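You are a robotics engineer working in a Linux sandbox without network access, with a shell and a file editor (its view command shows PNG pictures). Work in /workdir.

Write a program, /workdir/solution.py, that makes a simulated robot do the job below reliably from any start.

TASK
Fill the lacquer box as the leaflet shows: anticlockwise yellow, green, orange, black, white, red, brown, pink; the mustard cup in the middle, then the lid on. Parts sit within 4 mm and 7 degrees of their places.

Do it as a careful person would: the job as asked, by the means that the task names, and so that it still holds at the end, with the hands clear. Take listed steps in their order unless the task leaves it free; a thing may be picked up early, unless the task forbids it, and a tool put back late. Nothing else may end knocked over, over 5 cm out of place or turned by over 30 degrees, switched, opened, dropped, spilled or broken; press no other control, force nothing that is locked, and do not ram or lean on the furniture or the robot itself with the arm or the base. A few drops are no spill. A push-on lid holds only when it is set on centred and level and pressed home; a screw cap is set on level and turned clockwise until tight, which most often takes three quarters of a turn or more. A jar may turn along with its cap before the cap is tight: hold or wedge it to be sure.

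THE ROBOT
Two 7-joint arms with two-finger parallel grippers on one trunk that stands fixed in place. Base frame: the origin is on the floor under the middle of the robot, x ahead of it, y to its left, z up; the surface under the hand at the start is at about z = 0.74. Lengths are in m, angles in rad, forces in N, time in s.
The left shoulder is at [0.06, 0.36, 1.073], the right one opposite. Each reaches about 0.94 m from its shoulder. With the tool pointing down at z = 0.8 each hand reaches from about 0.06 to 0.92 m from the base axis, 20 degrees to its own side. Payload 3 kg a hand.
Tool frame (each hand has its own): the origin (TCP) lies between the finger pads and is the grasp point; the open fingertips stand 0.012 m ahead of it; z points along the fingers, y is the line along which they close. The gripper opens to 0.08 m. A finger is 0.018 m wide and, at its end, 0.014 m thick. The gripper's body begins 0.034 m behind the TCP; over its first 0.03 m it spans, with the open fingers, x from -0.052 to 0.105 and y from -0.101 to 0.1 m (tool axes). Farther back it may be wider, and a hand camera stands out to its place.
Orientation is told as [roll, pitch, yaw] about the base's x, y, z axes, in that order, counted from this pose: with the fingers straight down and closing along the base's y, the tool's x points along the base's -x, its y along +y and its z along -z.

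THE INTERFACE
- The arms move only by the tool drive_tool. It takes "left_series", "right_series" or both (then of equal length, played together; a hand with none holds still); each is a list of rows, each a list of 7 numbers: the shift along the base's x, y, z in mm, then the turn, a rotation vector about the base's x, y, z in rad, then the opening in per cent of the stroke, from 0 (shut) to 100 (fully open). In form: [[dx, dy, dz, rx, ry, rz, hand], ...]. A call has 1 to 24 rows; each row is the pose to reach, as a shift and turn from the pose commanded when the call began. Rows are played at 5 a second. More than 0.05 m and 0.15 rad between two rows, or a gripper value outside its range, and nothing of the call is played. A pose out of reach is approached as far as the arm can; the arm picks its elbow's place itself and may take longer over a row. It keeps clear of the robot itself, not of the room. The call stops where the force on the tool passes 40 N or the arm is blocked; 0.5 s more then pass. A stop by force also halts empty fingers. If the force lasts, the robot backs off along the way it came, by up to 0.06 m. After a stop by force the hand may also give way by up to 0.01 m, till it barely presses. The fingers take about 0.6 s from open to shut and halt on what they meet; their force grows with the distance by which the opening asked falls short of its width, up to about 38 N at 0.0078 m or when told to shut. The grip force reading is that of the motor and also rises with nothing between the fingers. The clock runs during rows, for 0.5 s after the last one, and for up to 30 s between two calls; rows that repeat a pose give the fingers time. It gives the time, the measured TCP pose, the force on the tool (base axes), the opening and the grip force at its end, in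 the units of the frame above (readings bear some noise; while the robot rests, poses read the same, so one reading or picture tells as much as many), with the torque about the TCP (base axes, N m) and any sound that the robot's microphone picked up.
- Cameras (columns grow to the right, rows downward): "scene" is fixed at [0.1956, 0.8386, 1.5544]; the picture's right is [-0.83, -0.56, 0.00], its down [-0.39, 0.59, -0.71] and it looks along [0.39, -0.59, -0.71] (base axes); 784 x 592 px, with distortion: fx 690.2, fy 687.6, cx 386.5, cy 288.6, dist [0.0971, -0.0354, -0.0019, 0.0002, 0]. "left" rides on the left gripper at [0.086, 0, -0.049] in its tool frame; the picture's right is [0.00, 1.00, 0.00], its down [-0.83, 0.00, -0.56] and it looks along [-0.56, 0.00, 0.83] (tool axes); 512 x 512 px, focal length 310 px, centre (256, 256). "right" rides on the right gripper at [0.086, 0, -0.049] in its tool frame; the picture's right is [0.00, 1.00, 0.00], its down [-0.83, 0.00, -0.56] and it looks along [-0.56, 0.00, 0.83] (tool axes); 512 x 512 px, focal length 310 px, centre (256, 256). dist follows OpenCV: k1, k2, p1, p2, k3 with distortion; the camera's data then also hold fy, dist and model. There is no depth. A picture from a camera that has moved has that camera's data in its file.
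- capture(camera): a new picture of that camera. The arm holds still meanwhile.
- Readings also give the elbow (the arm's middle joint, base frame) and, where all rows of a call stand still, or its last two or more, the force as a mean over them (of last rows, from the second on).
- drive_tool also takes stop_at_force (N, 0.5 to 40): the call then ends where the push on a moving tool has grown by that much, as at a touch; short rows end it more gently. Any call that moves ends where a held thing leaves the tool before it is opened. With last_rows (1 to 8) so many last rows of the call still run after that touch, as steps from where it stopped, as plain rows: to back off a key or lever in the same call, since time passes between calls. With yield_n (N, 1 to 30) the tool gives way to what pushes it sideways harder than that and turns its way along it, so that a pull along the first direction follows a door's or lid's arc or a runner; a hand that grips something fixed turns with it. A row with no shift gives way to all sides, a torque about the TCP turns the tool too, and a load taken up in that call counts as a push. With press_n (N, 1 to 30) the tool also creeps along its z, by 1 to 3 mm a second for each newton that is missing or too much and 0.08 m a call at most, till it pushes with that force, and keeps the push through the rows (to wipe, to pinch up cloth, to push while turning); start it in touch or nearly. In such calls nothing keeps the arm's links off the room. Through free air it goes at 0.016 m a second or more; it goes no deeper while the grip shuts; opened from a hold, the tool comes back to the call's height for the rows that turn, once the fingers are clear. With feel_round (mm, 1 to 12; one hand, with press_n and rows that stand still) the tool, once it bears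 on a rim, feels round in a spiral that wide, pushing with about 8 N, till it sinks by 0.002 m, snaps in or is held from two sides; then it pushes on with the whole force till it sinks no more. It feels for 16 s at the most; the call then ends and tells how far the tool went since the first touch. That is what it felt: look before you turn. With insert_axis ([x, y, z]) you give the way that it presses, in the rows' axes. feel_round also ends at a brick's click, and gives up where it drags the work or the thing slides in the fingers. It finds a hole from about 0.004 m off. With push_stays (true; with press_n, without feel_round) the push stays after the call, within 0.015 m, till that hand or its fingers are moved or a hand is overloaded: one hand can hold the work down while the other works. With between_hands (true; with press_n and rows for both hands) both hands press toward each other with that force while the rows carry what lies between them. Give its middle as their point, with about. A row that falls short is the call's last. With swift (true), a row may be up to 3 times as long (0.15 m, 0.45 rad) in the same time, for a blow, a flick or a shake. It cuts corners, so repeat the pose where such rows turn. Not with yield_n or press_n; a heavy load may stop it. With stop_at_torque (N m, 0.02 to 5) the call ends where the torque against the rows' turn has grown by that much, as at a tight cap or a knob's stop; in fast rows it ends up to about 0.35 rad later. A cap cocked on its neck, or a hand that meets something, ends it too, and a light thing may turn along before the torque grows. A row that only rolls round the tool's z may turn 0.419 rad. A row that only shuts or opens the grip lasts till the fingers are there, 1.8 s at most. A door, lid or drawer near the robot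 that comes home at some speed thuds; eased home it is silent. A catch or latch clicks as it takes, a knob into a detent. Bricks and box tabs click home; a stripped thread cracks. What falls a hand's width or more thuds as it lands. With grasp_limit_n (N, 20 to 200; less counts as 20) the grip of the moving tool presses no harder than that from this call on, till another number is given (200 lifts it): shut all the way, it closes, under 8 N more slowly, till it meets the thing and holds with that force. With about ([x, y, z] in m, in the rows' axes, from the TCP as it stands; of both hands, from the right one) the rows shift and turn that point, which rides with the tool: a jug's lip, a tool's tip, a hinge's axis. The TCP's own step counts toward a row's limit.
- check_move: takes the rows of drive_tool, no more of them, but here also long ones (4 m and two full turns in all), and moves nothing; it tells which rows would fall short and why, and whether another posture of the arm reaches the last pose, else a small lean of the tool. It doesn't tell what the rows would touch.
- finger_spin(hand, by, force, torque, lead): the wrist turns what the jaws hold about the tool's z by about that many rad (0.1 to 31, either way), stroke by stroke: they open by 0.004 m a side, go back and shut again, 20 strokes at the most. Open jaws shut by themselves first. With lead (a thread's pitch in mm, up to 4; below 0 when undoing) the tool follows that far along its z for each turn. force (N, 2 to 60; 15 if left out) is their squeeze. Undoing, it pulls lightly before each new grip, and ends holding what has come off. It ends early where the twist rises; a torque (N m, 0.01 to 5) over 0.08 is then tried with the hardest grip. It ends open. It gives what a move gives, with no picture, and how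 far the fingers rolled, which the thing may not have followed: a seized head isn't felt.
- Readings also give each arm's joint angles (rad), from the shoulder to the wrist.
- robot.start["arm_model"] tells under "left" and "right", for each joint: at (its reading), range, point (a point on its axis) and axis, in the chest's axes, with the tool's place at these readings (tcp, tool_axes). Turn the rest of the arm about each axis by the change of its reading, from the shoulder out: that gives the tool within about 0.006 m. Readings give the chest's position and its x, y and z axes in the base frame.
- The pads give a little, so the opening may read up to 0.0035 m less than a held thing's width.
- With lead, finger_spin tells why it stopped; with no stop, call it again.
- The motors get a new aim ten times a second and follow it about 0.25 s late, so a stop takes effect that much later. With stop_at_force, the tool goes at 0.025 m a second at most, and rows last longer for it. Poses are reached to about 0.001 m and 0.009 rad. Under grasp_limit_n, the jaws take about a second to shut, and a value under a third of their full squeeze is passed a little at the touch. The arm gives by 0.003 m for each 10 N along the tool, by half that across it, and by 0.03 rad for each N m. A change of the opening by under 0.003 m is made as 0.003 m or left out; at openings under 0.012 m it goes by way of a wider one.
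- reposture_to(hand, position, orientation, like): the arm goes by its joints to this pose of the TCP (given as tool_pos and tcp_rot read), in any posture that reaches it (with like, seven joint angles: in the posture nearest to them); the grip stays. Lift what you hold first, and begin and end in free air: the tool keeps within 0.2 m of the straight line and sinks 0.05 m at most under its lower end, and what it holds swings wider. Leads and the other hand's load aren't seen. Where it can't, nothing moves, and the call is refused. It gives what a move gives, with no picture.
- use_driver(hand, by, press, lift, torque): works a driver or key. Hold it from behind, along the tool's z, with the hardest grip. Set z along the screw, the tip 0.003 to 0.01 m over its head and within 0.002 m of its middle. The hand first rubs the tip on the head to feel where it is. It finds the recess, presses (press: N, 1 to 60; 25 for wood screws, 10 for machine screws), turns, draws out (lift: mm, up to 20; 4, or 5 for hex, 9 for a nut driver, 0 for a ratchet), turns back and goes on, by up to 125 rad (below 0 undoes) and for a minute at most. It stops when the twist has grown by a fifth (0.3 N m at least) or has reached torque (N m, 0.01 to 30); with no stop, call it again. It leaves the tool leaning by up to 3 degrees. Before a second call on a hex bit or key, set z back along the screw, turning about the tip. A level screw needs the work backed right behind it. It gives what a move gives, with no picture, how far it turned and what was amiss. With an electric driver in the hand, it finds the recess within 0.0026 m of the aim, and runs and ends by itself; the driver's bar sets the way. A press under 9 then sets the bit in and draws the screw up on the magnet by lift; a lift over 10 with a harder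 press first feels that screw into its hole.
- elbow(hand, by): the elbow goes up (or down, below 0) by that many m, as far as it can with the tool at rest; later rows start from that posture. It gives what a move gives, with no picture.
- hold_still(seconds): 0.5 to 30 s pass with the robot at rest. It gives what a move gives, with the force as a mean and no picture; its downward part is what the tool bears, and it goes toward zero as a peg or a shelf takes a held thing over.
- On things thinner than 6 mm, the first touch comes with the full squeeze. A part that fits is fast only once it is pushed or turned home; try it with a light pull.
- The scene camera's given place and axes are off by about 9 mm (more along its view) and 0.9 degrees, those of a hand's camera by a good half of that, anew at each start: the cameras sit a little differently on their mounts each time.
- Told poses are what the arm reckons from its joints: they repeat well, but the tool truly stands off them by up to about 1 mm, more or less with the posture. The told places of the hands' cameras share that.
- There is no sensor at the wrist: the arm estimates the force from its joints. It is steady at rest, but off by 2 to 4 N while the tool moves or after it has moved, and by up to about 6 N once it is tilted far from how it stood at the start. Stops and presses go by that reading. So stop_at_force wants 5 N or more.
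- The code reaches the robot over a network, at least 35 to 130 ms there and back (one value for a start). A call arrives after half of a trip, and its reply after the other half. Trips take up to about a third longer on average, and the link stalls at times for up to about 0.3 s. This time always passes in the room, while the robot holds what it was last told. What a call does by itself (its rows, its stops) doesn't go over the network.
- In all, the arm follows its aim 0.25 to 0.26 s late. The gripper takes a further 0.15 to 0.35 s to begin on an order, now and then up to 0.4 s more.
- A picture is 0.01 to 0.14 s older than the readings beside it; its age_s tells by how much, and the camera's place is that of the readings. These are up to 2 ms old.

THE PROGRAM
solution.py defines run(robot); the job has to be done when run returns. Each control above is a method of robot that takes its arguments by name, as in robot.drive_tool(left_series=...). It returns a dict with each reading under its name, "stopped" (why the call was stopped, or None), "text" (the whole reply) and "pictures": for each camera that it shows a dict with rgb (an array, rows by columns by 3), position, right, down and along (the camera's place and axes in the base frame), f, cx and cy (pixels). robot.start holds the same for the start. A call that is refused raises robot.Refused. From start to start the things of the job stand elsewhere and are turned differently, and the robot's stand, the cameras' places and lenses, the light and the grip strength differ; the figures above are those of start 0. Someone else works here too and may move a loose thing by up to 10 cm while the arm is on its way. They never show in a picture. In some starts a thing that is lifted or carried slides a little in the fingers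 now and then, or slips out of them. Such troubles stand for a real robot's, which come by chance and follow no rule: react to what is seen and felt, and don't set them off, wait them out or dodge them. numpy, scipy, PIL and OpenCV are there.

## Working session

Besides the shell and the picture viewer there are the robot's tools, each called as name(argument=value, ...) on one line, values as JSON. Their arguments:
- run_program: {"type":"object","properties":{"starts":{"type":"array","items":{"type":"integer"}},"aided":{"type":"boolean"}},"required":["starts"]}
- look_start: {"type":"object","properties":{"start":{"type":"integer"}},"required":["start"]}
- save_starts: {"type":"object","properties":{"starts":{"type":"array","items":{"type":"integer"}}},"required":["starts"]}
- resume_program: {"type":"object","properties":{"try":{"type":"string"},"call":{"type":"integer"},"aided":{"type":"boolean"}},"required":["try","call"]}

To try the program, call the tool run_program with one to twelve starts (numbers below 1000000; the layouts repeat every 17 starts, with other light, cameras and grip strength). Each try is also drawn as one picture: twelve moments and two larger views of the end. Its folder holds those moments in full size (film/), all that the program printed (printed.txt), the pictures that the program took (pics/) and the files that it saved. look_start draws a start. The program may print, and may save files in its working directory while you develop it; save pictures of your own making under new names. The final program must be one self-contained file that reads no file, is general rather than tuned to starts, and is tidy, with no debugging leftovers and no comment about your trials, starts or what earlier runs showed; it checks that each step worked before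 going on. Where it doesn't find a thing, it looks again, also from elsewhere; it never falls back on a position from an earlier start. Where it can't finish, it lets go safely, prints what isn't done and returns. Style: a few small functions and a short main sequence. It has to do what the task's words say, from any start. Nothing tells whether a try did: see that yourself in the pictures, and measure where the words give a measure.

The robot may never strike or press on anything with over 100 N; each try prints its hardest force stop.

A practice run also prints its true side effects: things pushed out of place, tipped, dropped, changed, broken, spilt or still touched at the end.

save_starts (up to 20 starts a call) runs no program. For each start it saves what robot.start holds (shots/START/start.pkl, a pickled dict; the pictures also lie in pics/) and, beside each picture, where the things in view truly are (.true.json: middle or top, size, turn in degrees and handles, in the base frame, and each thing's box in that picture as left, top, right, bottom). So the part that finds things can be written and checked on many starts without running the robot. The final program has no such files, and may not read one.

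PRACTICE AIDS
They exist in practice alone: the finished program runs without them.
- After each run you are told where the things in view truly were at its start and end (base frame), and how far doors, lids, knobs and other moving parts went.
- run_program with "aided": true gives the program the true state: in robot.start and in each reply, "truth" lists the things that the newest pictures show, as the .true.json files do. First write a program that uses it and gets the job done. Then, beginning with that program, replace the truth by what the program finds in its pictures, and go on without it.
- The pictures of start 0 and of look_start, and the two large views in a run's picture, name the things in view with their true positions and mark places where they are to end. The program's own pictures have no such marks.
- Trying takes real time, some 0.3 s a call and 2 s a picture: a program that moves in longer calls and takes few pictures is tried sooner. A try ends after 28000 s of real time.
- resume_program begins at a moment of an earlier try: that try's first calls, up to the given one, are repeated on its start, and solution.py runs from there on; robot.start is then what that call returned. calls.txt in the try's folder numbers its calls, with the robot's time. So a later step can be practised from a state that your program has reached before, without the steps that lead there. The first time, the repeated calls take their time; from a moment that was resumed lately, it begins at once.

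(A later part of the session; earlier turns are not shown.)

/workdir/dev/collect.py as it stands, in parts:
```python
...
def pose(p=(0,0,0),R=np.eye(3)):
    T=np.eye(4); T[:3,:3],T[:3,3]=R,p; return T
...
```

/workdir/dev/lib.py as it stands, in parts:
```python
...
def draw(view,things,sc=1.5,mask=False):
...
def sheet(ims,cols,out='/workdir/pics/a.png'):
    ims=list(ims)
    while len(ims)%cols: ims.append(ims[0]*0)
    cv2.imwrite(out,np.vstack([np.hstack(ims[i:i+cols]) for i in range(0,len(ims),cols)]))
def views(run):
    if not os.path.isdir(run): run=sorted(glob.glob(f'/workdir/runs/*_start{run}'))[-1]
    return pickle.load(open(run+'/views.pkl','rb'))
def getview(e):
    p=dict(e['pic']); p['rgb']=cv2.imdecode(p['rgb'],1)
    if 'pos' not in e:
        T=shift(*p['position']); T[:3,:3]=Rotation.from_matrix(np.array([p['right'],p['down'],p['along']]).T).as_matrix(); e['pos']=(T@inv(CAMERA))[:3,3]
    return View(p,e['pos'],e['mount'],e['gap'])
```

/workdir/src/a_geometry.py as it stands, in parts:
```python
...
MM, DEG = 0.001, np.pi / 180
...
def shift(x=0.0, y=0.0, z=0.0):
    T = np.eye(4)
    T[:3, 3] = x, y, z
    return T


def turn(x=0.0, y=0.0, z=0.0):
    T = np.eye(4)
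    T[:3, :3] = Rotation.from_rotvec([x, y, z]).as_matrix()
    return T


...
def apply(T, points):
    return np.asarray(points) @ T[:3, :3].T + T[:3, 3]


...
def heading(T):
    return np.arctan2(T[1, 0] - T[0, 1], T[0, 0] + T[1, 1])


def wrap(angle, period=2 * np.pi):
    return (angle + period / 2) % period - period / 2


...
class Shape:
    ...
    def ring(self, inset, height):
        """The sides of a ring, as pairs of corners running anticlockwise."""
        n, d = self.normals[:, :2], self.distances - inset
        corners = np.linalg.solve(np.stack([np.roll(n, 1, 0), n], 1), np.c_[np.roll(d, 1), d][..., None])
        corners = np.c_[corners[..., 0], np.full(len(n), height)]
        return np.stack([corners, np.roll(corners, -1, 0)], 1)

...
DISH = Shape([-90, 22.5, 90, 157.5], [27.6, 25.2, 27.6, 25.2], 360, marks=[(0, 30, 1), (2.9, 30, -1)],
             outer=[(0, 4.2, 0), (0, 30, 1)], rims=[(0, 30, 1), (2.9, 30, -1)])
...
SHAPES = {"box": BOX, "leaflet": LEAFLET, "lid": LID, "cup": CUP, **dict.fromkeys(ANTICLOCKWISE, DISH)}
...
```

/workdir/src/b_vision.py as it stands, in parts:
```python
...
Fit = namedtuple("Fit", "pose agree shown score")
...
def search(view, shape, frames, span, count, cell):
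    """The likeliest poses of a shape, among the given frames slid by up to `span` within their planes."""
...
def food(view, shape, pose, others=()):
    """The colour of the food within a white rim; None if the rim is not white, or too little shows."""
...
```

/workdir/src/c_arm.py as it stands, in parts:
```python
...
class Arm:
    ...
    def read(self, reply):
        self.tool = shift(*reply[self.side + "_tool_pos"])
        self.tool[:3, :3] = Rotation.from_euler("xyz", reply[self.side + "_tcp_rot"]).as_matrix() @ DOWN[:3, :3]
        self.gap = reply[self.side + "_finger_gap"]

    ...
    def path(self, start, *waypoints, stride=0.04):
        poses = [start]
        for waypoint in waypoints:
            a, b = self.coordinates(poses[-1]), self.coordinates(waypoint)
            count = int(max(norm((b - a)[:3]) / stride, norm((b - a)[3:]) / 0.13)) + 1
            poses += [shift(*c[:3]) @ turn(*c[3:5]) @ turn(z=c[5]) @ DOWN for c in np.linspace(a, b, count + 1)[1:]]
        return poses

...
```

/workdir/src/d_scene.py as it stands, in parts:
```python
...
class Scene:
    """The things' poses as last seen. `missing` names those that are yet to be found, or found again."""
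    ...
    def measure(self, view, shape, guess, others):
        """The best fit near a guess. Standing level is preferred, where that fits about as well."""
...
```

```bash
cd /workdir; grep -n "found" runs/01[0-4]_*/log.txt | python3 -c "
import sys,re,numpy as np
for l in sys.stdin:
    e=re.search(r'err\(([-\d.]+),([-\d.]+),([-\d.]+) y([-\d.]+)',l)
    if not e:
        if 'leaflet' not in l: print(l.strip())
        continue
    x,y,z,a=map(float,e.groups())
    if np.hypot(x,y)>6 or abs(a)>8 or abs(z)>8: print(l.strip())
"; grep -c found runs/01[0-4]_*/log.txt
```

```text
runs/011_start15/log.txt:15:[28 57s]       found red (712.9,-148.2,747.1 y-179.0 t14.0) err(-1.3,-1.8,-1.3 y-113.0 t12)
runs/014_start15/log.txt:15:[28 56s]       found red (712.4,-147.7,748.7 y-179.0 t13.7) err(-1.8,-1.2,0.3 y-113.0 t12)
runs/014_start15/log.txt:337:[437 922s]       found pink (711.4,212.1,759.6 y0.3 t0.0) err(259.4,-151.9,9.6 y84.3 t90)
runs/014_start7/log.txt:70:[83 164s]       found white (709.8,112.4,761.1 y87.7 t0.1) err(1.7,2.4,-9.9 y-0.3 t0)
runs/010_start12/log.txt:19
runs/010_start13/log.txt:13
runs/010_start14/log.txt:16
runs/010_start7/log.txt:12
runs/011_start15/log.txt:13
runs/011_start16/log.txt:15
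runs/011_start7/log.txt:12
runs/013_start15/log.txt:13
runs/013_start16/log.txt:13
runs/013_start7/log.txt:16
runs/014_start15/log.txt:18
runs/014_start16/log.txt:13
runs/014_start7/log.txt:16
```

```bash
cd /workdir; cat dev/show.py; cat dev/stats.py
```

```text
exec(open('dev/lib.py').read())
# show.py run scale cols v[:fitidx|:t] ...
Vs=views(sys.argv[1]); sc=float(sys.argv[2]); ims=[]
for a in sys.argv[4:]:
    k,*j=a.split(':'); e=Vs[int(k)]; v=getview(e)
    if j==['t']: th=[(SHAPES[n],tpose(t)) for n,t in e['truth'].items() if n!='leaflet']
    elif j==['n']: th=[]
    else: th=[(SHAPES[f[0]],f[4][0]) for f in ([e['fits'][int(j[0])]] if j else e['fits'])]
    im=draw(v,th,sc); cv2.putText(im,a,(4,16),0,.6,(255,0,255),2); ims.append(im)
sheet(ims,int(sys.argv[3]))
import re,sys,glob,numpy as np
# summary of fits vs truth in the logs of runs
R=[];H=[];L=[]
for d in sorted(sum((glob.glob('runs/'+p+('' if 'start' in p else '*')) for p in sys.argv[1:]),[])):
    for l in open(d+'/log.txt'):
        m=re.search(r'v(\d+) (refresh|held) (\w+) (True|False)? ?q([\d.]+) s([-\d.]+) v([\d.]+).* t([\d.]+)\) err\(([-\d.]+),([-\d.]+),([-\d.]+) y([-\d.]+) t(\d+)',l)
        if m:
            g=m.groups(); r=(d[5:],int(g[0]),g[2],g[3],*map(float,g[4:]))
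            (R if g[1]=='refresh' else H).append(r)
        m=re.search(r'lowered \(([-\d.]+),([-\d.]+),([-\d.]+)',l)
        if m: L.append(list(map(float,m.groups())))
for nm,A in (('refresh',R),('held',H)):
  for kind in ('dish','cup','box','lid'):
    B=[r for r in A if (r[2] if r[2] in('cup','box','lid') else 'dish')==kind and r[6]>.1]
    if not B: continue
    bad=lambda r: np.hypot(r[8],r[9])>3 or abs(r[10])>3.5 or abs(r[7]-r[12])>3.5 or abs(r[11])>3
    G=np.array([r[4:] for r in B if not bad(r)])
    print(nm,kind,len(B),'good q',np.percentile(G[:,0],[0,2,10,50]).round(2),'xy',np.percentile(np.hypot(G[:,4],G[:,5]),[50,90,100]).round(1))
    for r in B:
        if (bad(r) and (r[3]!='False' or r[6]>.6)) or (not bad(r) and r[3]=='False' and r[6]>.6): print('    ','BAD' if bad(r) else 'rej',*r)
L=np.array(L); print('lowered',len(L),'high',L[L[:,2]>1.5,2])
```

```bash
cd /workdir; sed -n 325,345p runs/014_start15/log.txt | cut -c1-220; echo; sed -n 62,80p runs/014_start7/log.txt | cut -c1-220
```

```text
[413 860s]  v155 discover left: ['pink']
[415 866s]  v156 discover left: ['pink']
[415 866s]  ANY [154, 155, 156] [0.699 0.145] 0.76 (669.7,102.5,778.3 y-157.2 t178.3) [('pink', 'err(1.2,-0.5,-0.7 y-123.2 t180)')] [('pink', [0.669, 0.103, 0.764], 180)]
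[415 866s] PLAN pink right cost 7.1 grip (0.0,0.0,9.0 y0.0 t160.0) open 0.080 hand (670.0,102.5,769.3 y146.8 t18.5) spot (436.7,360.0,783.3 y180.0 t100.0)
[423 891s]   held pink True gap 0.0551
[424 895s]   hover z 77
[425 895s]   held pink True gap 0.0547
[426 899s]   lowered (0.4,-0.3,0.4 y0.3 t0.2)
[429 902s] END pink seated False (129.4,-177.7,24.5 y-44.7 t99.8)
[433 912s]  v162 discover left: ['pink']
[435 916s]  v163 discover left: ['pink']
[437 922s]  v164 discover left: []
[437 922s]       found pink (711.4,212.1,759.6 y0.3 t0.0) err(259.4,-151.9,9.6 y84.3 t90)
[437 922s] PLAN pink left cost 0.0 grip (0.0,0.0,30.0 y0.0 t0.0) open 0.072 hand (711.4,212.1,789.6 y0.3 t0.0) spot False
[439 927s]   v165 refresh pink False q0.86 s0.62 v0.47 (697.0,200.5,751.0 y-0.5 t3.4) err(245.5,-164.3,1.0 y83.5 t90) 
[439 927s] EVENT approach pink
[439 927s] END pink seated False (40.0,121.0,0.4 y135.3 t0.1)
[441 930s]  v166 discover left: ['pink']
[443 933s]  v167 discover left: ['pink']
[445 938s]  v168 discover left: ['pink']
[445 938s]  ANY [166, 167, 168] [0.711 0.212] 0.5 (654.2,217.6,785.6 y-44.8 t11.0) [('green', 'err(-1.8,-2.7,26.4 y0.2 t0)')] [('pink', [0.452, 0.364, 0.765], 90)]

[77 150s]   v29 held white q0.80 s0.53 v0.69 gap 0.0546 change (0.3,0.0,0.3 y0.4 t0.7) at (488.3,-43.1,749.0 y61.6 t0.4) err(0.2,-0.1,0.0 y0.6 t0)
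[79 155s]   move left False {} off (-0.5,-0.0,0.1 y-0.0 t0.2) F [-0.5, -1.4, -1.1]
[79 155s]   hover z 52
[79 155s] DROP white ([0.708, 0.11, 0.786], 88.0, 0) from box [ 53. -15.]
[80 155s] EVENT slip white
[80 155s] EVENT deliver white
[80 155s] END white seated False (-39.6,57.0,42.2 y-0.0 t0.2)
[83 164s]  v31 discover left: []
[83 164s]       found white (709.8,112.4,761.1 y87.7 t0.1) err(1.7,2.4,-9.9 y-0.3 t0)
[83 164s] PLAN white left cost 0.0 grip (0.0,0.0,30.0 y180.0 t0.0) open 0.072 hand (709.7,112.4,791.1 y-92.3 t0.1) spot False
[86 173s]   v32 refresh white True q0.99 s0.85 v1.00 (708.6,110.8,771.9 y87.8 t0.2) err(0.6,0.8,0.9 y-0.2 t0) 
[88 175s]   v33 refresh white True q1.00 s0.92 v1.00 (708.4,110.7,771.3 y87.6 t0.1) err(0.4,0.7,0.3 y-0.4 t0) 
[91 180s]   v34 held white q0.87 s0.73 v0.69 gap 0.0546 change (-0.1,0.1,-0.0 y0.1 t0.3) at (708.0,110.7,770.9 y87.8 t0.1) err(0.0,-0.3,-0.1 y-0.2 t0)
[92 182s]   hover z 40
[93 182s]   v35 held white q0.84 s0.62 v0.69 gap 0.0546 change (-0.4,-0.0,-0.2 y-0.0 t0.2) at (728.1,124.4,789.0 y90.1 t0.3) err(0.0,-0.5,0.0 y0.1 t0)
[93 182s]   v35 refresh box True q0.92 s0.72 v0.27 (655.1,124.3,748.9 y-0.1 t0.0) err(0.1,-0.7,-0.1 y-0.1 t0) 
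[94 185s]   lowered (-0.4,-0.5,0.1 y-0.1 t0.2)
[97 188s]   v36 refresh white True q0.99 s0.84 v0.89 (728.2,124.6,759.5 y89.7 t0.1) err(0.2,0.6,0.5 y-0.3 t0) 
[97 188s] END white seated True (0.4,-0.5,0.6 y-0.2 t0.1)
```

```bash
cd /workdir; python3 dev/show.py runs/014_start15 1.3 2 164:n 164:t 165:n 165 ; python3 - <<'E'
exec(open('/workdir/dev/lib.py').read())
Vs=views('/workdir/runs/014_start15')
e=Vs[164]
for f in e['fits']: print(f[0],f[1][:3,3].round(3),f[4][0][:3,3].round(3),np.round(f[4][1:],2))
print({n:t['centre'] for n,t in e['truth'].items()})
print(getview(e).camera[:3,3])
E
```

```text
yellow [0.444 0.244 0.746] [0.446 0.24  0.739] [0.99 1.   0.84]
yellow [0.646 0.268 0.746] [0.634 0.274 0.759] [1.   0.06 0.8 ]
yellow [0.669 0.214 0.746] [0.655 0.224 0.759] [0.86 0.4  0.55]
yellow [0.777 0.214 0.746] [0.764 0.229 0.759] [0.96 0.44 0.58]
yellow [0.72  0.342 0.746] [0.728 0.348 0.759] [0.93 0.07 0.45]
yellow [0.632 0.251 0.746] [0.627 0.246 0.759] [0.67 0.06 0.65]
yellow [0.645 0.23  0.746] [0.642 0.233 0.759] [0.76 0.13 0.56]
yellow [0.687 0.196 0.746] [0.689 0.2   0.748] [0.89 0.28 0.64]
yellow [0.644 0.321 0.746] [0.644 0.32  0.746] [0.76 0.27 0.52]
yellow [0.718 0.196 0.746] [0.723 0.199 0.748] [1.   0.26 0.95]
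yellow [0.422 0.244 0.746] [0.42  0.246 0.748] [0.57 1.   0.3 ]
yellow [0.7   0.216 0.746] [0.711 0.212 0.76 ] [0.83 0.67 0.7 ]
{'yellow': [0.632, 0.275, 0.774], 'green': [0.655, 0.223, 0.774], 'orange': [0.445, 0.24, 0.755], 'black': [0.757, 0.224, 0.774], 'white': [0.778, 0.275, 0.774], 'red': [0.758, 0.325, 0.774], 'brown': [0.705, 0.348, 0.774], 'pink': [0.452, 0.364, 0.765], 'cup': [0.439, 0.134, 0.763], 'lid': [0.705, 0.54, 0.788], 'box': [0.705, 0.275, 0.761]}
[0.34040524 0.43951762 1.0808839 ]
```

View /workdir/pics/a.png

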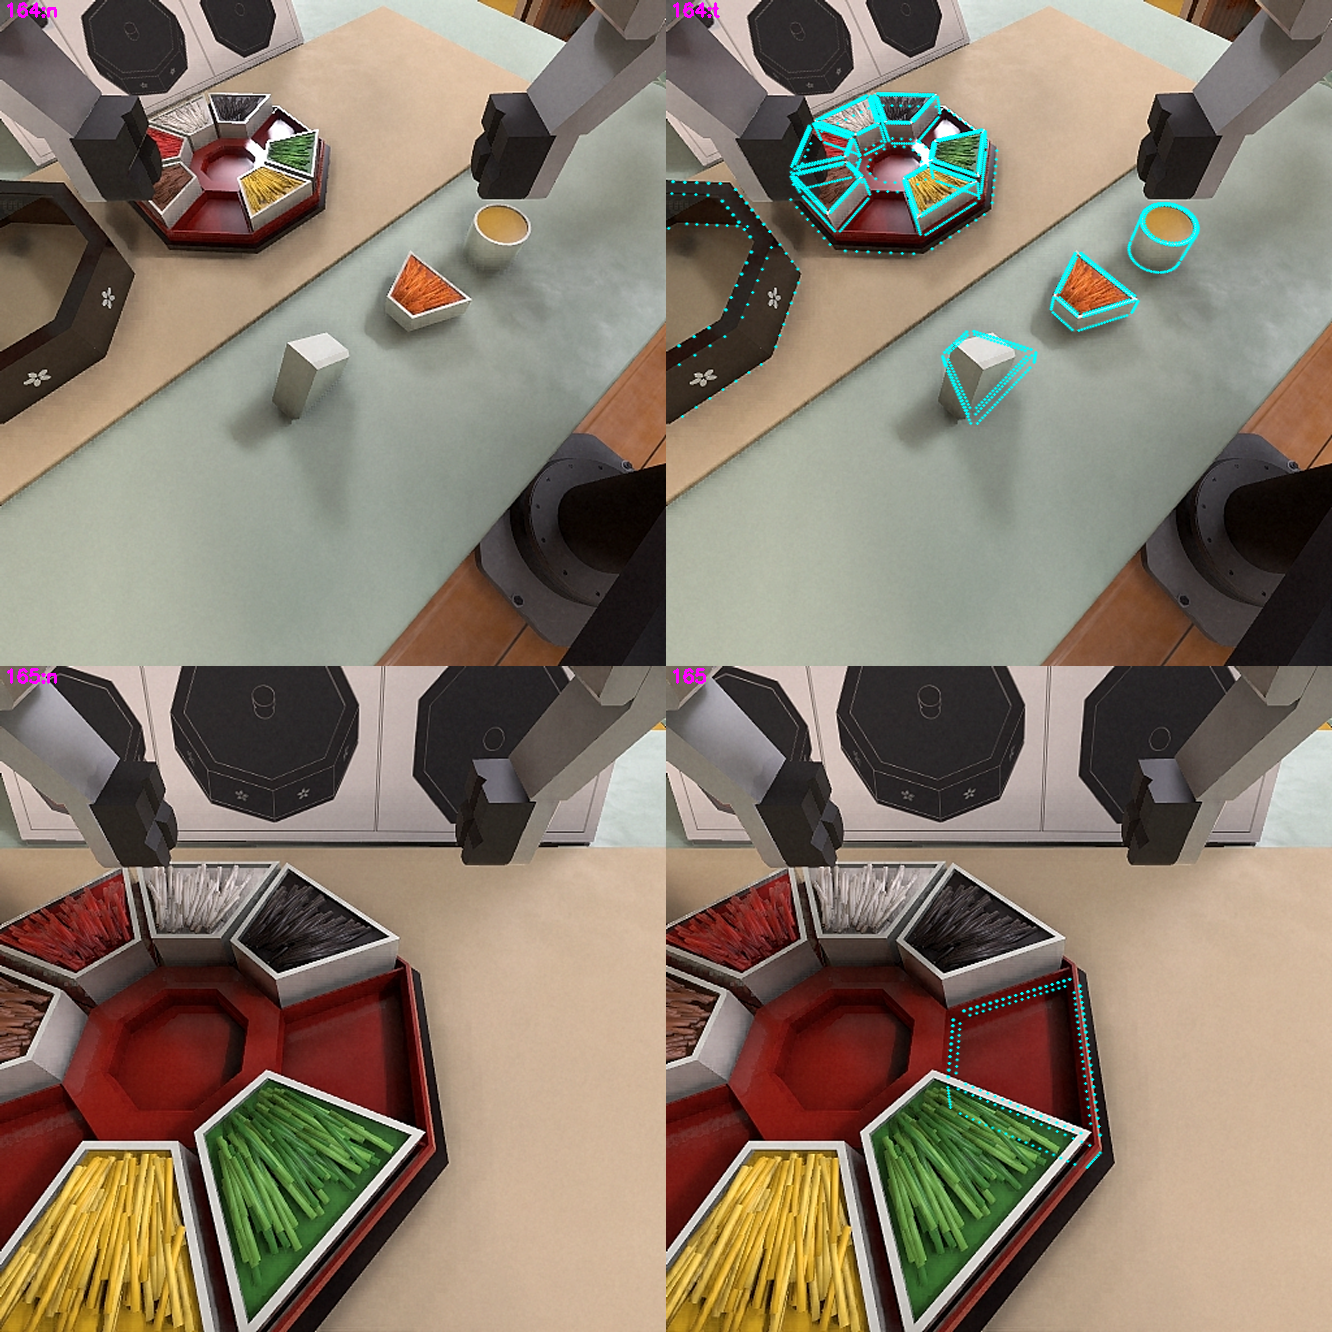

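```bash
cd /workdir; python3 - <<'E'
exec(open('/workdir/dev/lib.py').read())
import re
R=[]
for d in sorted(glob.glob('runs/01[0-4]_*')):
    if not os.path.exists(d+'/views.pkl'): continue
    Vs=views(d); v=None
    for l in open(d+'/log.txt'):
        m=re.search(r'v(\d+) discover',l)
        if m: v=int(m[1])
        m=re.search(r'found (\w+) \(([-\d.]+),([-\d.]+),([-\d.]+)',l)
        if m and m[1] not in('box','lid','leaflet'):
            p=np.array(list(map(float,m.groups()[1:])))/1e3
            f=min(Vs[v]['fits'],key=lambda f:norm(f[4][0][:3,3]-p))
            R.append((norm(p-Vs[v]['pic']['position']),*f[4][1:],d[5:],v,m[1]))
R.sort()
print(np.percentile([r[0] for r in R],[10,50,75,90,95,100]))
for r in R[-14:]: print(np.round(r[:4],2),r[4:])
print()
for r in sorted(R,key=lambda r:r[1])[:14]: print(np.round(r[:4],2),r[4:])
E
```

```text
[0.27537719 0.29447365 0.33590673 0.36365036 0.366311   0.53894453]
[0.36 0.96 0.93 0.63] ('014_start16', 10, 'pink')
[0.36 0.95 0.94 0.63] ('011_start16', 10, 'pink')
[0.37 0.98 0.87 0.57] ('014_start16', 11, 'green')
[0.37 0.98 0.89 0.58] ('011_start16', 11, 'green')
[0.37 0.99 0.94 0.59] ('013_start16', 11, 'green')
[0.37 0.99 1.   0.73] ('014_start15', 10, 'black')
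[0.37 0.99 1.   0.73] ('011_start15', 10, 'black')
[0.37 1.   1.   0.73] ('013_start15', 10, 'black')
[0.37 0.92 0.95 0.59] ('010_start12', 11, 'green')
[0.37 1.   0.97 0.72] ('010_start13', 10, 'green')
[0.37 0.99 0.69 0.75] ('013_start15', 10, 'green')
[0.37 0.97 0.72 0.76] ('014_start15', 10, 'green')
[0.37 0.98 0.71 0.75] ('011_start15', 10, 'green')
[0.54 0.83 0.67 0.7 ] ('014_start15', 164, 'pink')

[0.54 0.83 0.67 0.7 ] ('014_start15', 164, 'pink')
[0.34 0.83 0.8  0.59] ('014_start15', 10, 'red')
[0.28 0.85 0.85 0.46] ('014_start7', 31, 'white')
[0.34 0.86 0.8  0.59] ('011_start15', 10, 'red')
[0.28 0.91 0.87 0.49] ('014_start7', 107, 'black')
[0.28 0.92 0.96 0.73] ('014_start15', 20, 'yellow')
[0.37 0.92 0.95 0.59] ('010_start12', 11, 'green')
[0.27 0.92 0.98 0.75] ('010_start12', 74, 'black')
[0.29 0.93 1.   0.59] ('014_start16', 14, 'orange')
[0.29 0.94 1.   0.6 ] ('011_start16', 14, 'orange')
[0.29 0.94 1.   0.6 ] ('013_start16', 14, 'orange')
[0.36 0.95 0.94 0.63] ('011_start16', 10, 'pink')
[0.29 0.95 1.   0.58] ('010_start13', 10, 'pink')
[0.29 0.95 1.   0.73] ('014_start7', 11, 'red')
```

```bash
cd /workdir; cat > dev/t16.py <<'E'
exec(open('/workdir/dev/lib.py').read())
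a,b=DISH.ring(0,0)[:2,0]; print(a,b)
SW=shift(*a)@turn(z=112.5*DEG)@shift(*-b)
print(apply(SW,DISH.ring(0,0)[:,0]).round(3),DISH.ring(0,0)[:,0].round(3))
for d in sorted(glob.glob('runs/01[0134]_*')):
    if not os.path.exists(d+'/views.pkl'): continue
    for k,e in enumerate(views(d)):
        for f in e['fits']:
            if f[0]!='yellow' or (f[2] is not None and np.ndim(f[2])==1): continue
            F=Fit(*f[4])
            if not(0.62<F.agree<0.92 and F.shown>0.5): continue
            v=getview(e); others=[(SHAPES[n],p) for n,p in f[3]]
            if food(v,DISH,F.pose,others) is None: continue
            s=Scene()
            if f[2] is not None: s.poses['box']=f[2]
            tw=[s.measure(v,DISH,F.pose@T,others) for T in (SW,inv(SW))]
            t=min((t for n,t in e['truth'].items() if SHAPES[n] is DISH),key=lambda t:norm(F.pose[:2,3]-t['centre'][:2]))
            er=lambda F:(round(norm(apply(F.pose,[0,0,.015])-t['centre'])*1e3),round(wrap(heading(F.pose)/DEG-t['yaw'],360)))
            print(d[5:],k,np.round(F[1:],2),er(F),'|',*[(np.round(G[1:],2).tolist(),er(G)) for G in tw])
E
time python3 dev/t16.py
```

```text
[-0.03870858 -0.0276      0.        ] [ 0.03870858 -0.0276      0.        ]
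[[-0.009 -0.099  0.   ]
 [-0.039 -0.028  0.   ]
 [-0.081 -0.07   0.   ]
 [-0.069 -0.099  0.   ]] [[-0.039 -0.028  0.   ]
 [ 0.039 -0.028  0.   ]
 [ 0.016  0.028  0.   ]
 [-0.016  0.028  0.   ]]
010_start12 9 [0.66 0.58 0.29] (360, 23) | ([0.67, 0.2, 0.42], (271, 118)) ([0.0, 0.0, -1.0], (336, -90))
010_start12 30 [0.89 0.89 0.74] (2, -1) | ([0.33, 0.63, 0.12], (115, 113)) ([0.06, 0.95, 0.02], (90, -111))
010_start12 54 [0.88 1.   0.6 ] (1, 0) | ([0.15, 0.77, 0.05], (86, 116)) ([0.07, 0.55, 0.04], (88, -113))
010_start12 59 [0.92 1.   0.81] (0, 0) | ([0.07, 0.54, 0.06], (89, 112)) ([0.03, 0.56, 0.02], (90, -113))
010_start12 75 [0.87 1.   0.6 ] (1, 0) | ([0.18, 0.73, 0.04], (74, 113)) ([0.13, 0.99, 0.1], (85, -118))
010_start12 82 [0.75 0.91 0.37] (27, 0) | ([0.33, 1.0, 0.13], (83, 120)) ([0.25, 0.95, 0.15], (80, -107))
010_start14 8 [0.63 0.76 0.5 ] (168, 0) | ([0.11, 0.09, 0.03], (173, 112)) ([0.12, 0.27, 0.03], (87, -112))
010_start14 11 [0.66 0.67 0.41] (3, 113) | ([0.19, 0.97, 0.1], (93, -142)) ([0.07, 1.0, 0.01], (90, -2))
010_start14 12 [0.67 0.51 0.36] (45, -134) | ([0.12, 0.75, 0.03], (49, -21)) ([0.16, 0.53, 0.05], (69, 113))
010_start14 12 [0.73 0.53 0.5 ] (22, 131) | ([0.14, 0.87, 0.03], (80, -124)) ([0.24, 0.44, 0.09], (59, 10))
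010_start14 13 [0.8 0.5 0.5] (78, 156) | ([0.0, 0.0, -1.0], (166, -92)) ([0.36, 0.12, 0.24], (128, 57))
010_start14 17 [0.9  1.   0.74] (0, 0) | ([0.07, 0.6, 0.06], (89, 113)) ([0.15, 0.54, 0.05], (103, -113))
010_start14 21 [0.92 0.56 0.79] (0, -1) | ([0.0, 0.0, -1.0], (89, 112)) ([0.0, 0.0, -1.0], (85, -113))
010_start14 44 [0.91 1.   0.68] (0, -1) | ([0.12, 0.89, 0.02], (103, 119)) ([0.03, 0.9, 0.02], (89, -114))
010_start14 45 [0.89 1.   0.59] (1, -1) | ([0.19, 0.64, 0.06], (102, 113)) ([0.03, 0.47, 0.02], (88, -114))
010_start14 51 [0.87 1.   0.69] (1, 0) | ([0.14, 0.69, 0.01], (92, 114)) ([0.07, 0.54, 0.07], (88, -112))
010_start7 18 [0.87 1.   0.68] (0, 0) | ([0.09, 0.43, 0.05], (89, 112)) ([0.12, 0.23, 0.06], (92, -110))
010_start7 28 [0.88 1.   0.71] (1, 0) | ([0.34, 0.47, 0.13], (96, 104)) ([0.1, 0.38, 0.09], (89, -112))
011_start15 10 [0.86 0.8  0.59] (3, -113) | ([0.45, 0.65, 0.14], (94, -5)) ([0.1, 1.0, 0.01], (90, 135))
011_start15 10 [0.63 0.69 0.34] (38, 0) | ([0.6, 0.8, 0.22], (57, 117)) ([0.86, 0.46, 0.38], (58, -116))
011_start15 12 [0.66 0.58 0.27] (34, 0) | ([0.43, 1.0, 0.17], (50, 112)) ([0.08, 0.82, 0.02], (68, -111))
011_start15 12 [0.69 0.55 0.35] (38, 1) | ([0.42, 0.8, 0.11], (65, 115)) ([0.9, 0.41, 0.44], (54, -120))
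011_start15 19 [0.75 1.   0.43] (34, -4) | ([0.13, 1.0, 0.03], (105, 104)) ([0.25, 0.7, 0.11], (94, -114))
011_start15 20 [0.69 1.   0.47] (22, -4) | ([0.12, 1.0, 0.02], (92, 103)) ([0.18, 1.0, 0.08], (83, -120))
011_start15 31 [0.66 0.72 0.32] (66, 147) | ([0.92, 0.17, 0.56], (70, -101)) ([0.93, 0.14, 0.39], (129, 28))
011_start15 32 [0.78 0.81 0.43] (13, -2) | ([0.0, 0.0, -1.0], (81, 110)) ([0.08, 0.75, 0.01], (66, -112))
011_start15 32 [0.71 0.59 0.39] (34, -9) | ([0.52, 0.76, 0.27], (72, 104)) ([0.89, 0.27, 0.42], (63, -130))
011_start15 40 [0.66 0.58 0.48] (25, 112) | ([0.5, 0.49, 0.23], (73, -139)) ([0.51, 1.0, 0.22], (58, -7))
011_start15 48 [0.71 0.53 0.32] (37, 0) | ([0.47, 0.65, 0.16], (70, 113)) ([0.15, 0.8, 0.02], (71, -111))
011_start15 54 [0.63 0.52 0.3 ] (35, -4) | ([0.33, 0.76, 0.12], (61, 115)) ([0.31, 0.61, 0.12], (65, -114))
011_start15 55 [0.66 0.91 0.37] (23, -172) | ([0.68, 0.6, 0.38], (83, -46)) ([0.26, 0.94, 0.08], (76, 71))
011_start15 55 [0.67 0.62 0.35] (41, 0) | ([0.13, 0.6, 0.04], (50, 114)) ([0.14, 0.5, 0.05], (71, -116))
011_start15 87 [0.74 0.53 0.42] (26, -169) | ([0.74, 0.78, 0.58], (100, -57)) ([0.24, 0.76, 0.1], (86, 77))
011_start15 87 [0.64 0.61 0.32] (37, 0) | ([0.11, 0.68, 0.02], (55, 114)) ([0.16, 0.5, 0.03], (69, -115))
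011_start15 88 [0.66 0.52 0.34] (37, 2) | ([0.52, 0.55, 0.2], (64, 120)) ([0.1, 0.9, 0.02], (79, -111))
011_start15 95 [0.65 0.51 0.42] (41, 1) | ([0.18, 0.49, 0.03], (56, 113)) ([0.15, 0.58, 0.05], (72, -115))
011_start15 103 [0.66 0.9  0.4 ] (26, 180) | ([0.62, 0.64, 0.44], (118, -77)) ([0.25, 1.0, 0.12], (81, 56))
011_start15 104 [0.85 0.69 0.52] (18, 0) | ([1.0, 0.07, 0.88], (86, 112)) ([0.31, 0.41, 0.15], (64, -119))
011_start15 111 [0.65 0.51 0.42] (41, 0) | ([0.17, 0.63, 0.06], (55, 116)) ([0.18, 0.5, 0.05], (76, -112))
011_start15 119 [0.78 0.64 0.41] (26, -175) | ([0.68, 0.57, 0.53], (103, -72)) ([0.23, 0.95, 0.1], (79, 74))
011_start15 135 [0.67 0.91 0.35] (22, -174) | ([0.41, 0.88, 0.26], (92, -67)) ([0.29, 0.93, 0.1], (84, 73))
011_start15 136 [0.63 0.7  0.36] (20, -175) | ([0.43, 0.78, 0.22], (103, -80)) ([0.15, 0.89, 0.05], (64, 71))
011_start15 144 [0.63 0.96 0.31] (26, -53) | ([0.5, 0.49, 0.34], (96, 62)) ([0.16, 0.69, 0.08], (109, -167))
011_start15 159 [0.66 0.6  0.49] (24, -175) | ([0.44, 0.81, 0.27], (96, -67)) ([0.22, 0.79, 0.09], (84, 75))
011_start15 168 [0.66 0.8  0.31] (13, -56) | ([0.39, 0.53, 0.24], (87, 53)) ([0.14, 0.88, 0.06], (78, -175))
011_start15 182 [0.74 0.52 0.49] (24, 178) | ([0.64, 0.6, 0.41], (94, -80)) ([0.29, 0.93, 0.1], (80, 63))
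011_start15 183 [0.71 0.91 0.36] (23, -173) | ([0.65, 0.51, 0.41], (82, -67)) ([0.33, 0.93, 0.11], (83, 76))
011_start15 184 [0.65 0.53 0.25] (33, -16) | ([0.45, 0.94, 0.11], (58, 78)) ([0.67, 0.55, 0.37], (65, -132))
011_start15 191 [0.68 0.93 0.37] (23, -172) | ([0.72, 0.72, 0.59], (99, -69)) ([0.31, 0.95, 0.08], (84, 86))
011_start15 199 [0.71 0.9  0.4 ] (25, -179) | ([0.7, 0.52, 0.55], (120, -69)) ([0.2, 0.84, 0.09], (82, 68))
011_start15 206 [0.62 0.5  0.27] (34, -158) | ([0.28, 0.89, 0.11], (108, -44)) ([0.24, 0.89, 0.06], (73, 88))
011_start15 208 [0.7  0.54 0.39] (39, -75) | ([0.23, 0.91, 0.06], (109, 37)) ([0.42, 0.85, 0.22], (62, 175))
011_start15 240 [0.68 0.91 0.3 ] (26, -54) | ([0.68, 0.19, 0.38], (103, 67)) ([0.2, 0.83, 0.05], (85, -172))
011_start15 248 [0.66 0.51 0.36] (21, 0) | ([0.27, 0.73, 0.11], (92, 111)) ([0.16, 0.42, 0.03], (70, -112))
011_start15 255 [0.71 0.53 0.38] (33, 178) | ([0.71, 0.49, 0.54], (121, -82)) ([0.19, 0.93, 0.09], (79, 64))
011_start16 9 [0.69 0.81 0.43] (366, 62) | ([0.0, 0.0, -1.0], (302, 175)) ([0.5, 0.16, 0.3], (385, -46))
011_start16 39 [0.87 1.   0.74] (1, 0) | ([0.09, 0.53, 0.07], (90, 111)) ([0.12, 0.68, 0.07], (94, -113))
011_start16 45 [0.86 1.   0.74] (0, 0) | ([0.09, 0.53, 0.07], (89, 112)) ([0.05, 0.65, 0.02], (90, -113))
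011_start16 47 [0.84 1.   0.7 ] (0, 0) | ([0.1, 0.46, 0.07], (90, 109)) ([0.07, 0.7, 0.03], (88, -118))
011_start16 52 [0.92 1.   0.79] (0, 0) | ([0.06, 0.58, 0.06], (89, 113)) ([0.21, 0.59, 0.11], (91, -115))
011_start16 66 [0.79 1.   0.54] (10, 180) | ([0.14, 0.45, 0.05], (89, -67)) ([0.13, 0.84, 0.01], (90, 66))
011_start16 67 [0.8  1.   0.48] (7, 180) | ([0.22, 0.56, 0.06], (88, -70)) ([0.09, 0.69, 0.01], (88, 67))
011_start16 68 [0.8  1.   0.55] (5, -180) | ([0.19, 0.49, 0.05], (86, -66)) ([0.14, 0.89, 0.03], (88, 70))
011_start7 18 [0.84 1.   0.68] (1, 0) | ([0.09, 0.43, 0.05], (89, 113)) ([0.16, 0.32, 0.04], (89, -109))
011_start7 31 [0.85 0.88 0.51] (14, 2) | ([0.25, 0.85, 0.17], (103, 113)) ([0.22, 0.83, 0.19], (104, -112))
011_start7 38 [0.89 1.   0.69] (1, 0) | ([0.14, 0.51, 0.1], (88, 112)) ([0.11, 0.39, 0.07], (89, -112))
011_start7 43 [0.72 0.53 0.62] (19, -1) | ([0.58, 0.69, 0.26], (96, 111)) ([0.44, 0.93, 0.17], (101, -118))
011_start7 44 [0.63 1.   0.5 ] (7, 180) | ([0.0, 0.0, -1.0], (90, -68)) ([0.2, 0.19, 0.18], (89, 67))
011_start7 79 [0.71 0.81 0.33] (52, -68) | ([0.44, 0.6, 0.07], (45, 46)) ([0.41, 0.81, 0.24], (72, -180))
011_start7 87 [0.83 0.54 0.42] (50, 44) | ([0.18, 0.48, 0.1], (94, 161)) ([0.56, 0.62, 0.35], (129, -79))
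011_start7 87 [0.7 0.6 0.3] (25, 0) | ([0.49, 0.99, 0.21], (101, 108)) ([0.45, 0.33, 0.08], (128, -118))
011_start7 106 [0.65 0.5  0.31] (27, 167) | ([0.27, 1.0, 0.15], (111, -75)) ([0.13, 1.0, 0.07], (84, 47))
011_start7 114 [0.65 0.51 0.29] (27, 169) | ([0.36, 1.0, 0.17], (108, -81)) ([0.12, 1.0, 0.08], (80, 49))
011_start7 179 [0.8  1.   0.44] (5, 0) | ([0.15, 1.0, 0.11], (78, 119)) ([0.23, 1.0, 0.17], (90, -106))
011_start7 180 [0.92 1.   0.71] (0, 0) | ([0.09, 0.76, 0.06], (87, 112)) ([0.25, 0.98, 0.18], (77, -106))
011_start7 181 [0.89 1.   0.66] (0, 0) | ([0.12, 0.37, 0.07], (89, 112)) ([0.11, 0.49, 0.09], (91, -107))
011_start7 211 [0.91 1.   0.79] (1, 1) | ([0.04, 0.43, 0.02], (88, 113)) ([0.24, 0.49, 0.1], (91, -110))
011_start7 231 [0.9  1.   0.77] (1, 0) | ([0.04, 0.43, 0.02], (89, 112)) ([0.1, 0.48, 0.03], (95, -116))
011_start7 241 [0.92 1.   0.79] (0, 0) | ([0.08, 0.43, 0.03], (89, 113)) ([0.19, 0.43, 0.07], (91, -106))
013_start15 9 [0.67 0.67 0.37] (331, 64) | ([0.0, 0.0, -1.0], (273, 176)) ([0.84, 0.27, 0.67], (355, -71))
013_start15 12 [0.64 0.71 0.32] (33, 1) | ([0.21, 0.81, 0.03], (60, 111)) ([0.33, 0.71, 0.16], (54, -112))
013_start15 29 [0.69 0.62 0.37] (39, -7) | ([0.44, 0.91, 0.12], (54, 104)) ([0.79, 0.09, 0.44], (57, -115))
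013_start15 29 [0.7  0.57 0.43] (40, -7) | ([0.38, 0.45, 0.11], (48, 115)) ([0.58, 0.09, 0.49], (69, -122))
013_start15 38 [0.66 0.96 0.39] (11, -113) | ([0.08, 0.6, 0.02], (82, 0)) ([0.23, 0.91, 0.09], (67, 129))
013_start15 39 [0.71 0.72 0.52] (49, -180) | ([0.16, 0.76, 0.05], (54, -67)) ([0.59, 0.61, 0.34], (115, 76))
013_start15 55 [0.77 0.8  0.44] (6, -178) | ([0.77, 0.41, 0.59], (84, -81)) ([0.19, 0.53, 0.05], (85, 71))
013_start15 81 [0.9  1.   0.73] (1, 0) | ([0.12, 0.39, 0.09], (90, 112)) ([0.18, 0.58, 0.14], (94, -116))
013_start15 91 [0.9  0.78 0.74] (0, 0) | ([0.08, 0.97, 0.04], (91, 112)) ([0.21, 0.76, 0.12], (82, -109))
013_start16 11 [0.72 0.63 0.34] (15, -112) | ([0.63, 0.13, 0.49], (99, 8)) ([0.06, 0.65, 0.02], (99, 130))
013_start16 36 [0.86 1.   0.74] (0, 0) | ([0.09, 0.52, 0.07], (90, 111)) ([0.13, 0.66, 0.07], (93, -113))
013_start16 38 [0.8  1.   0.69] (0, 0) | ([0.1, 0.46, 0.07], (90, 109)) ([0.03, 0.76, 0.02], (91, -112))
013_start16 42 [0.9  0.98 0.56] (2, 0) | ([0.13, 1.0, 0.02], (85, 113)) ([0.41, 0.24, 0.18], (111, -106))
013_start16 43 [0.92 1.   0.65] (1, 0) | ([0.13, 0.63, 0.07], (93, 105)) ([0.08, 0.6, 0.03], (90, -114))
013_start16 70 [0.63 0.57 0.3 ] (50, 67) | ([0.58, 0.97, 0.35], (51, -167)) ([0.0, 0.0, -1.0], (48, -45))
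013_start16 83 [0.77 1.   0.6 ] (1, 0) | ([0.09, 0.43, 0.08], (89, 113)) ([0.2, 0.73, 0.13], (94, -115))
013_start16 102 [0.69 0.84 0.47] (54, -70) | ([0.9, 0.1, 0.41], (64, 37)) ([0.29, 0.45, 0.15], (60, 168))
013_start7 17 [0.91 0.64 0.64] (1, 0) | ([0.88, 0.12, 0.54], (85, 111)) ([0.31, 0.74, 0.15], (93, -107))
013_start7 18 [0.86 1.   0.68] (1, 0) | ([0.08, 0.42, 0.06], (90, 112)) ([0.23, 0.49, 0.1], (96, -111))
013_start7 45 [0.65 0.78 0.29] (31, 0) | ([0.19, 1.0, 0.07], (101, 112)) ([0.2, 1.0, 0.07], (108, -113))
013_start7 57 [0.92 0.51 0.62] (1, 0) | ([0.19, 0.77, 0.04], (89, 112)) ([0.06, 1.0, 0.02], (89, -112))
013_start7 89 [0.9  1.   0.72] (1, 0) | ([0.01, 1.0, 0.01], (88, 112)) ([0.05, 0.66, 0.04], (89, -113))
013_start7 90 [0.8  1.   0.63] (0, 0) | ([0.16, 0.47, 0.11], (95, 115)) ([0.1, 0.38, 0.09], (89, -113))
013_start7 95 [0.8  1.   0.61] (1, 0) | ([0.18, 0.41, 0.08], (93, 104)) ([0.08, 0.39, 0.05], (89, -113))
014_start15 10 [0.83 0.8  0.59] (2, -113) | ([0.44, 0.65, 0.15], (95, 1)) ([0.12, 1.0, 0.02], (89, 136))
014_start15 12 [0.71 0.61 0.36] (39, 1) | ([0.19, 0.81, 0.06], (52, 112)) ([0.89, 0.42, 0.49], (57, -121))
014_start15 20 [0.92 0.96 0.73] (1, -2) | ([0.16, 0.94, 0.04], (92, 103)) ([0.16, 1.0, 0.06], (88, -119))
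014_start15 31 [0.71 0.52 0.42] (39, -3) | ([0.33, 0.59, 0.15], (58, 112)) ([0.62, 0.43, 0.44], (66, -114))
014_start15 39 [0.7  0.53 0.45] (25, -3) | ([0.2, 1.0, 0.11], (105, 112)) ([0.26, 1.0, 0.09], (122, -112))
014_start15 65 [0.85 0.6  0.54] (51, 44) | ([0.11, 0.96, 0.03], (108, 157)) ([0.21, 1.0, 0.06], (137, -82))
014_start15 79 [0.9 1.  0.8] (1, 0) | ([0.03, 0.54, 0.01], (89, 113)) ([0.17, 0.64, 0.05], (91, -110))
014_start15 89 [0.88 1.   0.7 ] (1, 0) | ([0.11, 0.37, 0.1], (90, 112)) ([0.22, 0.51, 0.18], (94, -114))
014_start15 103 [0.74 1.   0.55] (4, -114) | ([0.2, 1.0, 0.1], (90, -6)) ([0.03, 0.99, 0.01], (89, 137))
014_start15 104 [0.73 1.   0.58] (4, -113) | ([0.16, 0.87, 0.06], (85, -5)) ([0.14, 0.4, 0.1], (88, 135))
014_start15 107 [0.87 1.   0.69] (1, -1) | ([0.14, 0.47, 0.07], (90, 109)) ([0.08, 0.4, 0.05], (88, -117))
014_start15 112 [0.88 1.   0.71] (0, 0) | ([0.11, 0.62, 0.07], (88, 109)) ([0.05, 0.51, 0.02], (89, -113))
014_start15 129 [0.82 1.   0.54] (2, 0) | ([0.17, 0.24, 0.15], (90, 112)) ([0.86, 0.86, 0.78], (83, -114))
014_start15 138 [0.78 0.62 0.48] (17, 135) | ([0.36, 0.22, 0.1], (75, -115)) ([0.55, 0.71, 0.19], (85, 22))
014_start15 154 [0.87 1.   0.77] (5, -180) | ([0.23, 0.94, 0.08], (89, -65)) ([0.5, 0.59, 0.1], (99, 65))
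014_start15 155 [0.9  1.   0.73] (6, -180) | ([0.18, 0.94, 0.04], (90, -69)) ([0.63, 0.57, 0.13], (92, 68))
014_start15 156 [0.82 1.   0.52] (8, -180) | ([0.15, 0.93, 0.06], (89, -67)) ([0.53, 0.14, 0.17], (96, 67))
014_start15 164 [0.83 0.67 0.7 ] (47, -46) | ([0.06, 0.82, 0.02], (130, 66)) ([0.2, 0.9, 0.12], (96, -157))
014_start15 167 [0.88 1.   0.6 ] (30, 0) | ([0.12, 0.94, 0.03], (85, 113)) ([0.04, 0.94, 0.04], (103, -114))
014_start15 184 [0.88 0.99 0.54] (29, 1) | ([0.07, 0.55, 0.01], (82, 111)) ([0.03, 0.99, 0.01], (83, -112))
014_start15 185 [0.88 1.   0.65] (35, 0) | ([0.81, 0.07, 0.59], (93, 112)) ([0.1, 0.44, 0.01], (107, -113))
014_start15 187 [0.79 0.6  0.54] (50, -44) | ([0.16, 0.85, 0.05], (144, 66)) ([0.05, 0.97, 0.01], (102, -156))
014_start15 187 [0.69 0.6  0.45] (24, -113) | ([0.87, 0.35, 0.63], (107, 21)) ([0.45, 0.96, 0.27], (94, 135))
014_start15 187 [0.71 0.67 0.42] (50, -46) | ([0.35, 0.91, 0.11], (144, 67)) ([0.03, 0.97, 0.01], (105, -157))
014_start15 190 [0.75 1.   0.27] (517, -67) | ([0.52, 1.0, 0.21], (494, 50)) ([0.73, 1.0, 0.25], (590, 174))
014_start15 190 [0.77 1.   0.32] (504, 21) | ([0.72, 1.0, 0.19], (590, 131)) ([0.75, 1.0, 0.22], (565, -96))
014_start15 190 [0.87 1.   0.37] (541, 36) | ([0.69, 1.0, 0.22], (611, 154)) ([0.54, 1.0, 0.14], (632, -66))
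014_start15 190 [0.81 1.   0.72] (458, 21) | ([0.81, 1.0, 0.77], (504, 140)) ([0.75, 1.0, 0.71], (538, -89))
014_start15 193 [0.7  1.   0.24] (740, 21) | ([0.67, 1.0, 0.19], (778, 135)) ([0.66, 1.0, 0.18], (831, -94))
014_start15 193 [0.71 1.   0.26] (782, 24) | ([0.87, 1.0, 0.34], (820, 132)) ([0.62, 0.98, 0.22], (869, -83))
014_start15 193 [0.7  1.   0.26] (774, 22) | ([0.63, 1.0, 0.17], (826, 135)) ([0.65, 0.75, 0.26], (862, -94))
014_start15 193 [0.71 1.   0.29] (784, -94) | ([0.7, 0.77, 0.42], (697, 16)) ([0.82, 0.08, 0.18], (781, 154))
014_start15 196 [0.77 1.   0.42] (606, 67) | ([0.8, 1.0, 0.4], (682, -178)) ([0.83, 0.71, 0.4], (663, -46))
014_start15 196 [0.74 1.   0.28] (577, 157) | ([0.44, 1.0, 0.21], (484, -96)) ([0.6, 1.0, 0.28], (526, 46))
014_start15 199 [0.74 1.   0.28] (760, -61) | ([0.88, 1.0, 0.54], (816, 46)) ([0.67, 0.84, 0.22], (851, -169))
014_start15 199 [0.78 1.   0.38] (776, -26) | ([0.81, 1.0, 0.28], (846, 93)) ([0.71, 0.97, 0.27], (833, -136))
014_start15 199 [0.67 1.   0.28] (746, -67) | ([0.88, 1.0, 0.53], (797, 38)) ([0.65, 0.95, 0.26], (833, 170))
014_start15 199 [0.64 1.   0.23] (796, 112) | ([0.22, 1.0, 0.09], (758, -131)) ([0.47, 1.0, 0.12], (713, -2))
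014_start15 202 [0.68 1.   0.23] (523, -77) | ([0.48, 1.0, 0.15], (510, 47)) ([0.64, 1.0, 0.15], (594, 173))
014_start15 202 [0.76 1.   0.3 ] (532, 21) | ([0.67, 1.0, 0.17], (620, 124)) ([0.67, 1.0, 0.24], (580, -92))
014_start15 204 [0.79 0.62 0.5 ] (51, -179) | ([0.81, 0.32, 0.41], (101, -67)) ([0.0, 0.0, -1.0], (130, 69))
014_start15 204 [0.64 0.89 0.38] (44, -165) | ([0.7, 0.63, 0.25], (69, -51)) ([0.62, 0.3, 0.33], (104, 84))
014_start15 205 [0.68 1.   0.2 ] (679, -71) | ([0.45, 1.0, 0.08], (678, 44)) ([0.72, 1.0, 0.22], (768, 180))
014_start15 205 [0.72 1.   0.32] (690, 20) | ([0.65, 1.0, 0.14], (780, 133)) ([0.7, 1.0, 0.23], (739, -91))
014_start15 209 [0.76 0.53 0.58] (52, 161) | ([0.51, 0.42, 0.34], (143, -91)) ([0.82, 0.8, 0.3], (120, 43))
014_start15 216 [0.9  0.75 0.75] (0, 0) | ([0.06, 0.71, 0.05], (88, 113)) ([0.19, 1.0, 0.08], (87, -110))
014_start16 36 [0.86 1.   0.74] (0, 0) | ([0.09, 0.53, 0.07], (89, 112)) ([0.11, 0.65, 0.07], (91, -110))
014_start16 38 [0.82 1.   0.68] (1, 0) | ([0.09, 0.48, 0.08], (89, 112)) ([0.07, 0.71, 0.03], (88, -111))
014_start16 84 [0.85 1.   0.62] (1, 0) | ([0.09, 0.44, 0.08], (89, 112)) ([0.21, 0.7, 0.13], (94, -115))
014_start7 17 [0.91 0.66 0.65] (1, 0) | ([0.81, 0.14, 0.46], (87, 111)) ([0.32, 0.79, 0.14], (101, -108))
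014_start7 18 [0.84 1.   0.69] (0, 0) | ([0.08, 0.43, 0.05], (89, 113)) ([0.11, 0.25, 0.05], (92, -111))
014_start7 28 [0.89 1.   0.72] (0, 0) | ([0.17, 0.51, 0.1], (87, 111)) ([0.1, 0.39, 0.09], (89, -112))
014_start7 31 [0.85 0.85 0.46] (10, 0) | ([0.35, 0.72, 0.26], (98, 115)) ([0.36, 0.63, 0.25], (95, -110))
014_start7 38 [0.87 1.   0.68] (1, 0) | ([0.13, 0.52, 0.09], (92, 110)) ([0.1, 0.38, 0.08], (89, -112))
014_start7 43 [0.77 1.   0.59] (4, 180) | ([0.53, 0.4, 0.17], (69, -74)) ([0.35, 0.09, 0.18], (76, 66))
014_start7 49 [0.82 1.   0.68] (4, 180) | ([0.03, 0.91, 0.01], (88, -68)) ([0.01, 1.0, 0.0], (88, 67))
014_start7 50 [0.72 1.   0.56] (6, 180) | ([0.04, 1.0, 0.02], (88, -68)) ([0.0, 1.0, 0.0], (88, 67))
014_start7 51 [0.66 1.   0.49] (6, 180) | ([0.0, 1.0, 0.0], (88, -68)) ([0.02, 1.0, 0.01], (88, 66))
014_start7 57 [0.84 1.   0.58] (3, 180) | ([0.04, 0.93, 0.03], (89, -68)) ([0.0, 1.0, 0.0], (89, 67))
014_start7 58 [0.77 1.   0.55] (5, 179) | ([0.05, 0.73, 0.03], (89, -68)) ([0.04, 1.0, 0.02], (88, 67))
014_start7 59 [0.65 1.   0.41] (9, 180) | ([0.01, 1.0, 0.0], (87, -68)) ([0.03, 1.0, 0.01], (82, 67))
014_start7 78 [0.86 0.52 0.64] (0, 0) | ([0.16, 0.77, 0.03], (90, 112)) ([0.06, 1.0, 0.03], (89, -111))
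014_start7 91 [0.63 0.55 0.32] (25, -5) | ([0.16, 1.0, 0.08], (100, 111)) ([0.18, 1.0, 0.07], (108, -114))
014_start7 92 [0.74 0.69 0.33] (54, -67) | ([0.67, 0.48, 0.29], (42, 45)) ([0.62, 0.96, 0.3], (42, -180))
014_start7 107 [0.91 0.87 0.49] (1, 0) | ([0.05, 0.94, 0.01], (89, 111)) ([0.28, 1.0, 0.11], (104, -111))
014_start7 114 [0.89 1.   0.71] (1, 0) | ([0.15, 0.18, 0.05], (90, 111)) ([0.1, 0.38, 0.09], (90, -113))
014_start7 132 [0.8  1.   0.68] (390, -114) | ([0.84, 1.0, 0.78], (468, 2)) ([0.81, 1.0, 0.76], (403, 140))
real	1m32.903s
user	2m45.780s
sys	0m4.626s
```

```bash
cd /workdir; python3 - <<'E'
exec(open('/workdir/dev/lib.py').read())
ims=[]
for d,ks in (('014_start15',(190,193,199)),('014_start7',(132,))):
    Vs=views('/workdir/runs/'+d)
    for k in ks:
        e=Vs[k]; v=getview(e)
        F=[f for f in e['fits'] if f[0]=='yellow' and f[4][1]>0.7 and f[4][2]>0.6]
        for f in F: print(d,k,f[4][0][:3,3].round(3),np.round(f[4][1:],2),food(v,DISH,f[4][0]),round(norm(f[4][0][:3,3]-v.camera[:3,3]),2))
        ims.append(draw(v,[(DISH,f[4][0]) for f in F],1.2))
sheet(ims,2)
E
```

```text
014_start15 190 [ 0.503 -0.274  0.746] [0.75 1.   0.27] white 0.56
014_start15 190 [ 0.464 -0.265  0.753] [0.77 1.   0.32] white 0.56
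014_start15 190 [ 0.67  -0.316  0.744] [0.87 1.   0.37] white 0.61
014_start15 190 [ 0.686 -0.227  0.74 ] [0.81 1.   0.72] white 0.53
014_start15 193 [ 0.673 -0.558  0.741] [0.71 1.   0.26] white 0.53
014_start15 193 [ 0.699 -0.55   0.747] [0.7  1.   0.26] white 0.53
014_start15 193 [ 0.525 -0.548  0.74 ] [0.71 1.   0.29] white 0.52
014_start15 199 [ 0.822 -0.533  0.755] [0.74 1.   0.28] white 0.5
014_start15 199 [ 0.728 -0.549  0.751] [0.78 1.   0.38] white 0.51
014_start7 132 [ 0.471 -0.374  0.739] [0.8  1.   0.68] white 0.64
```

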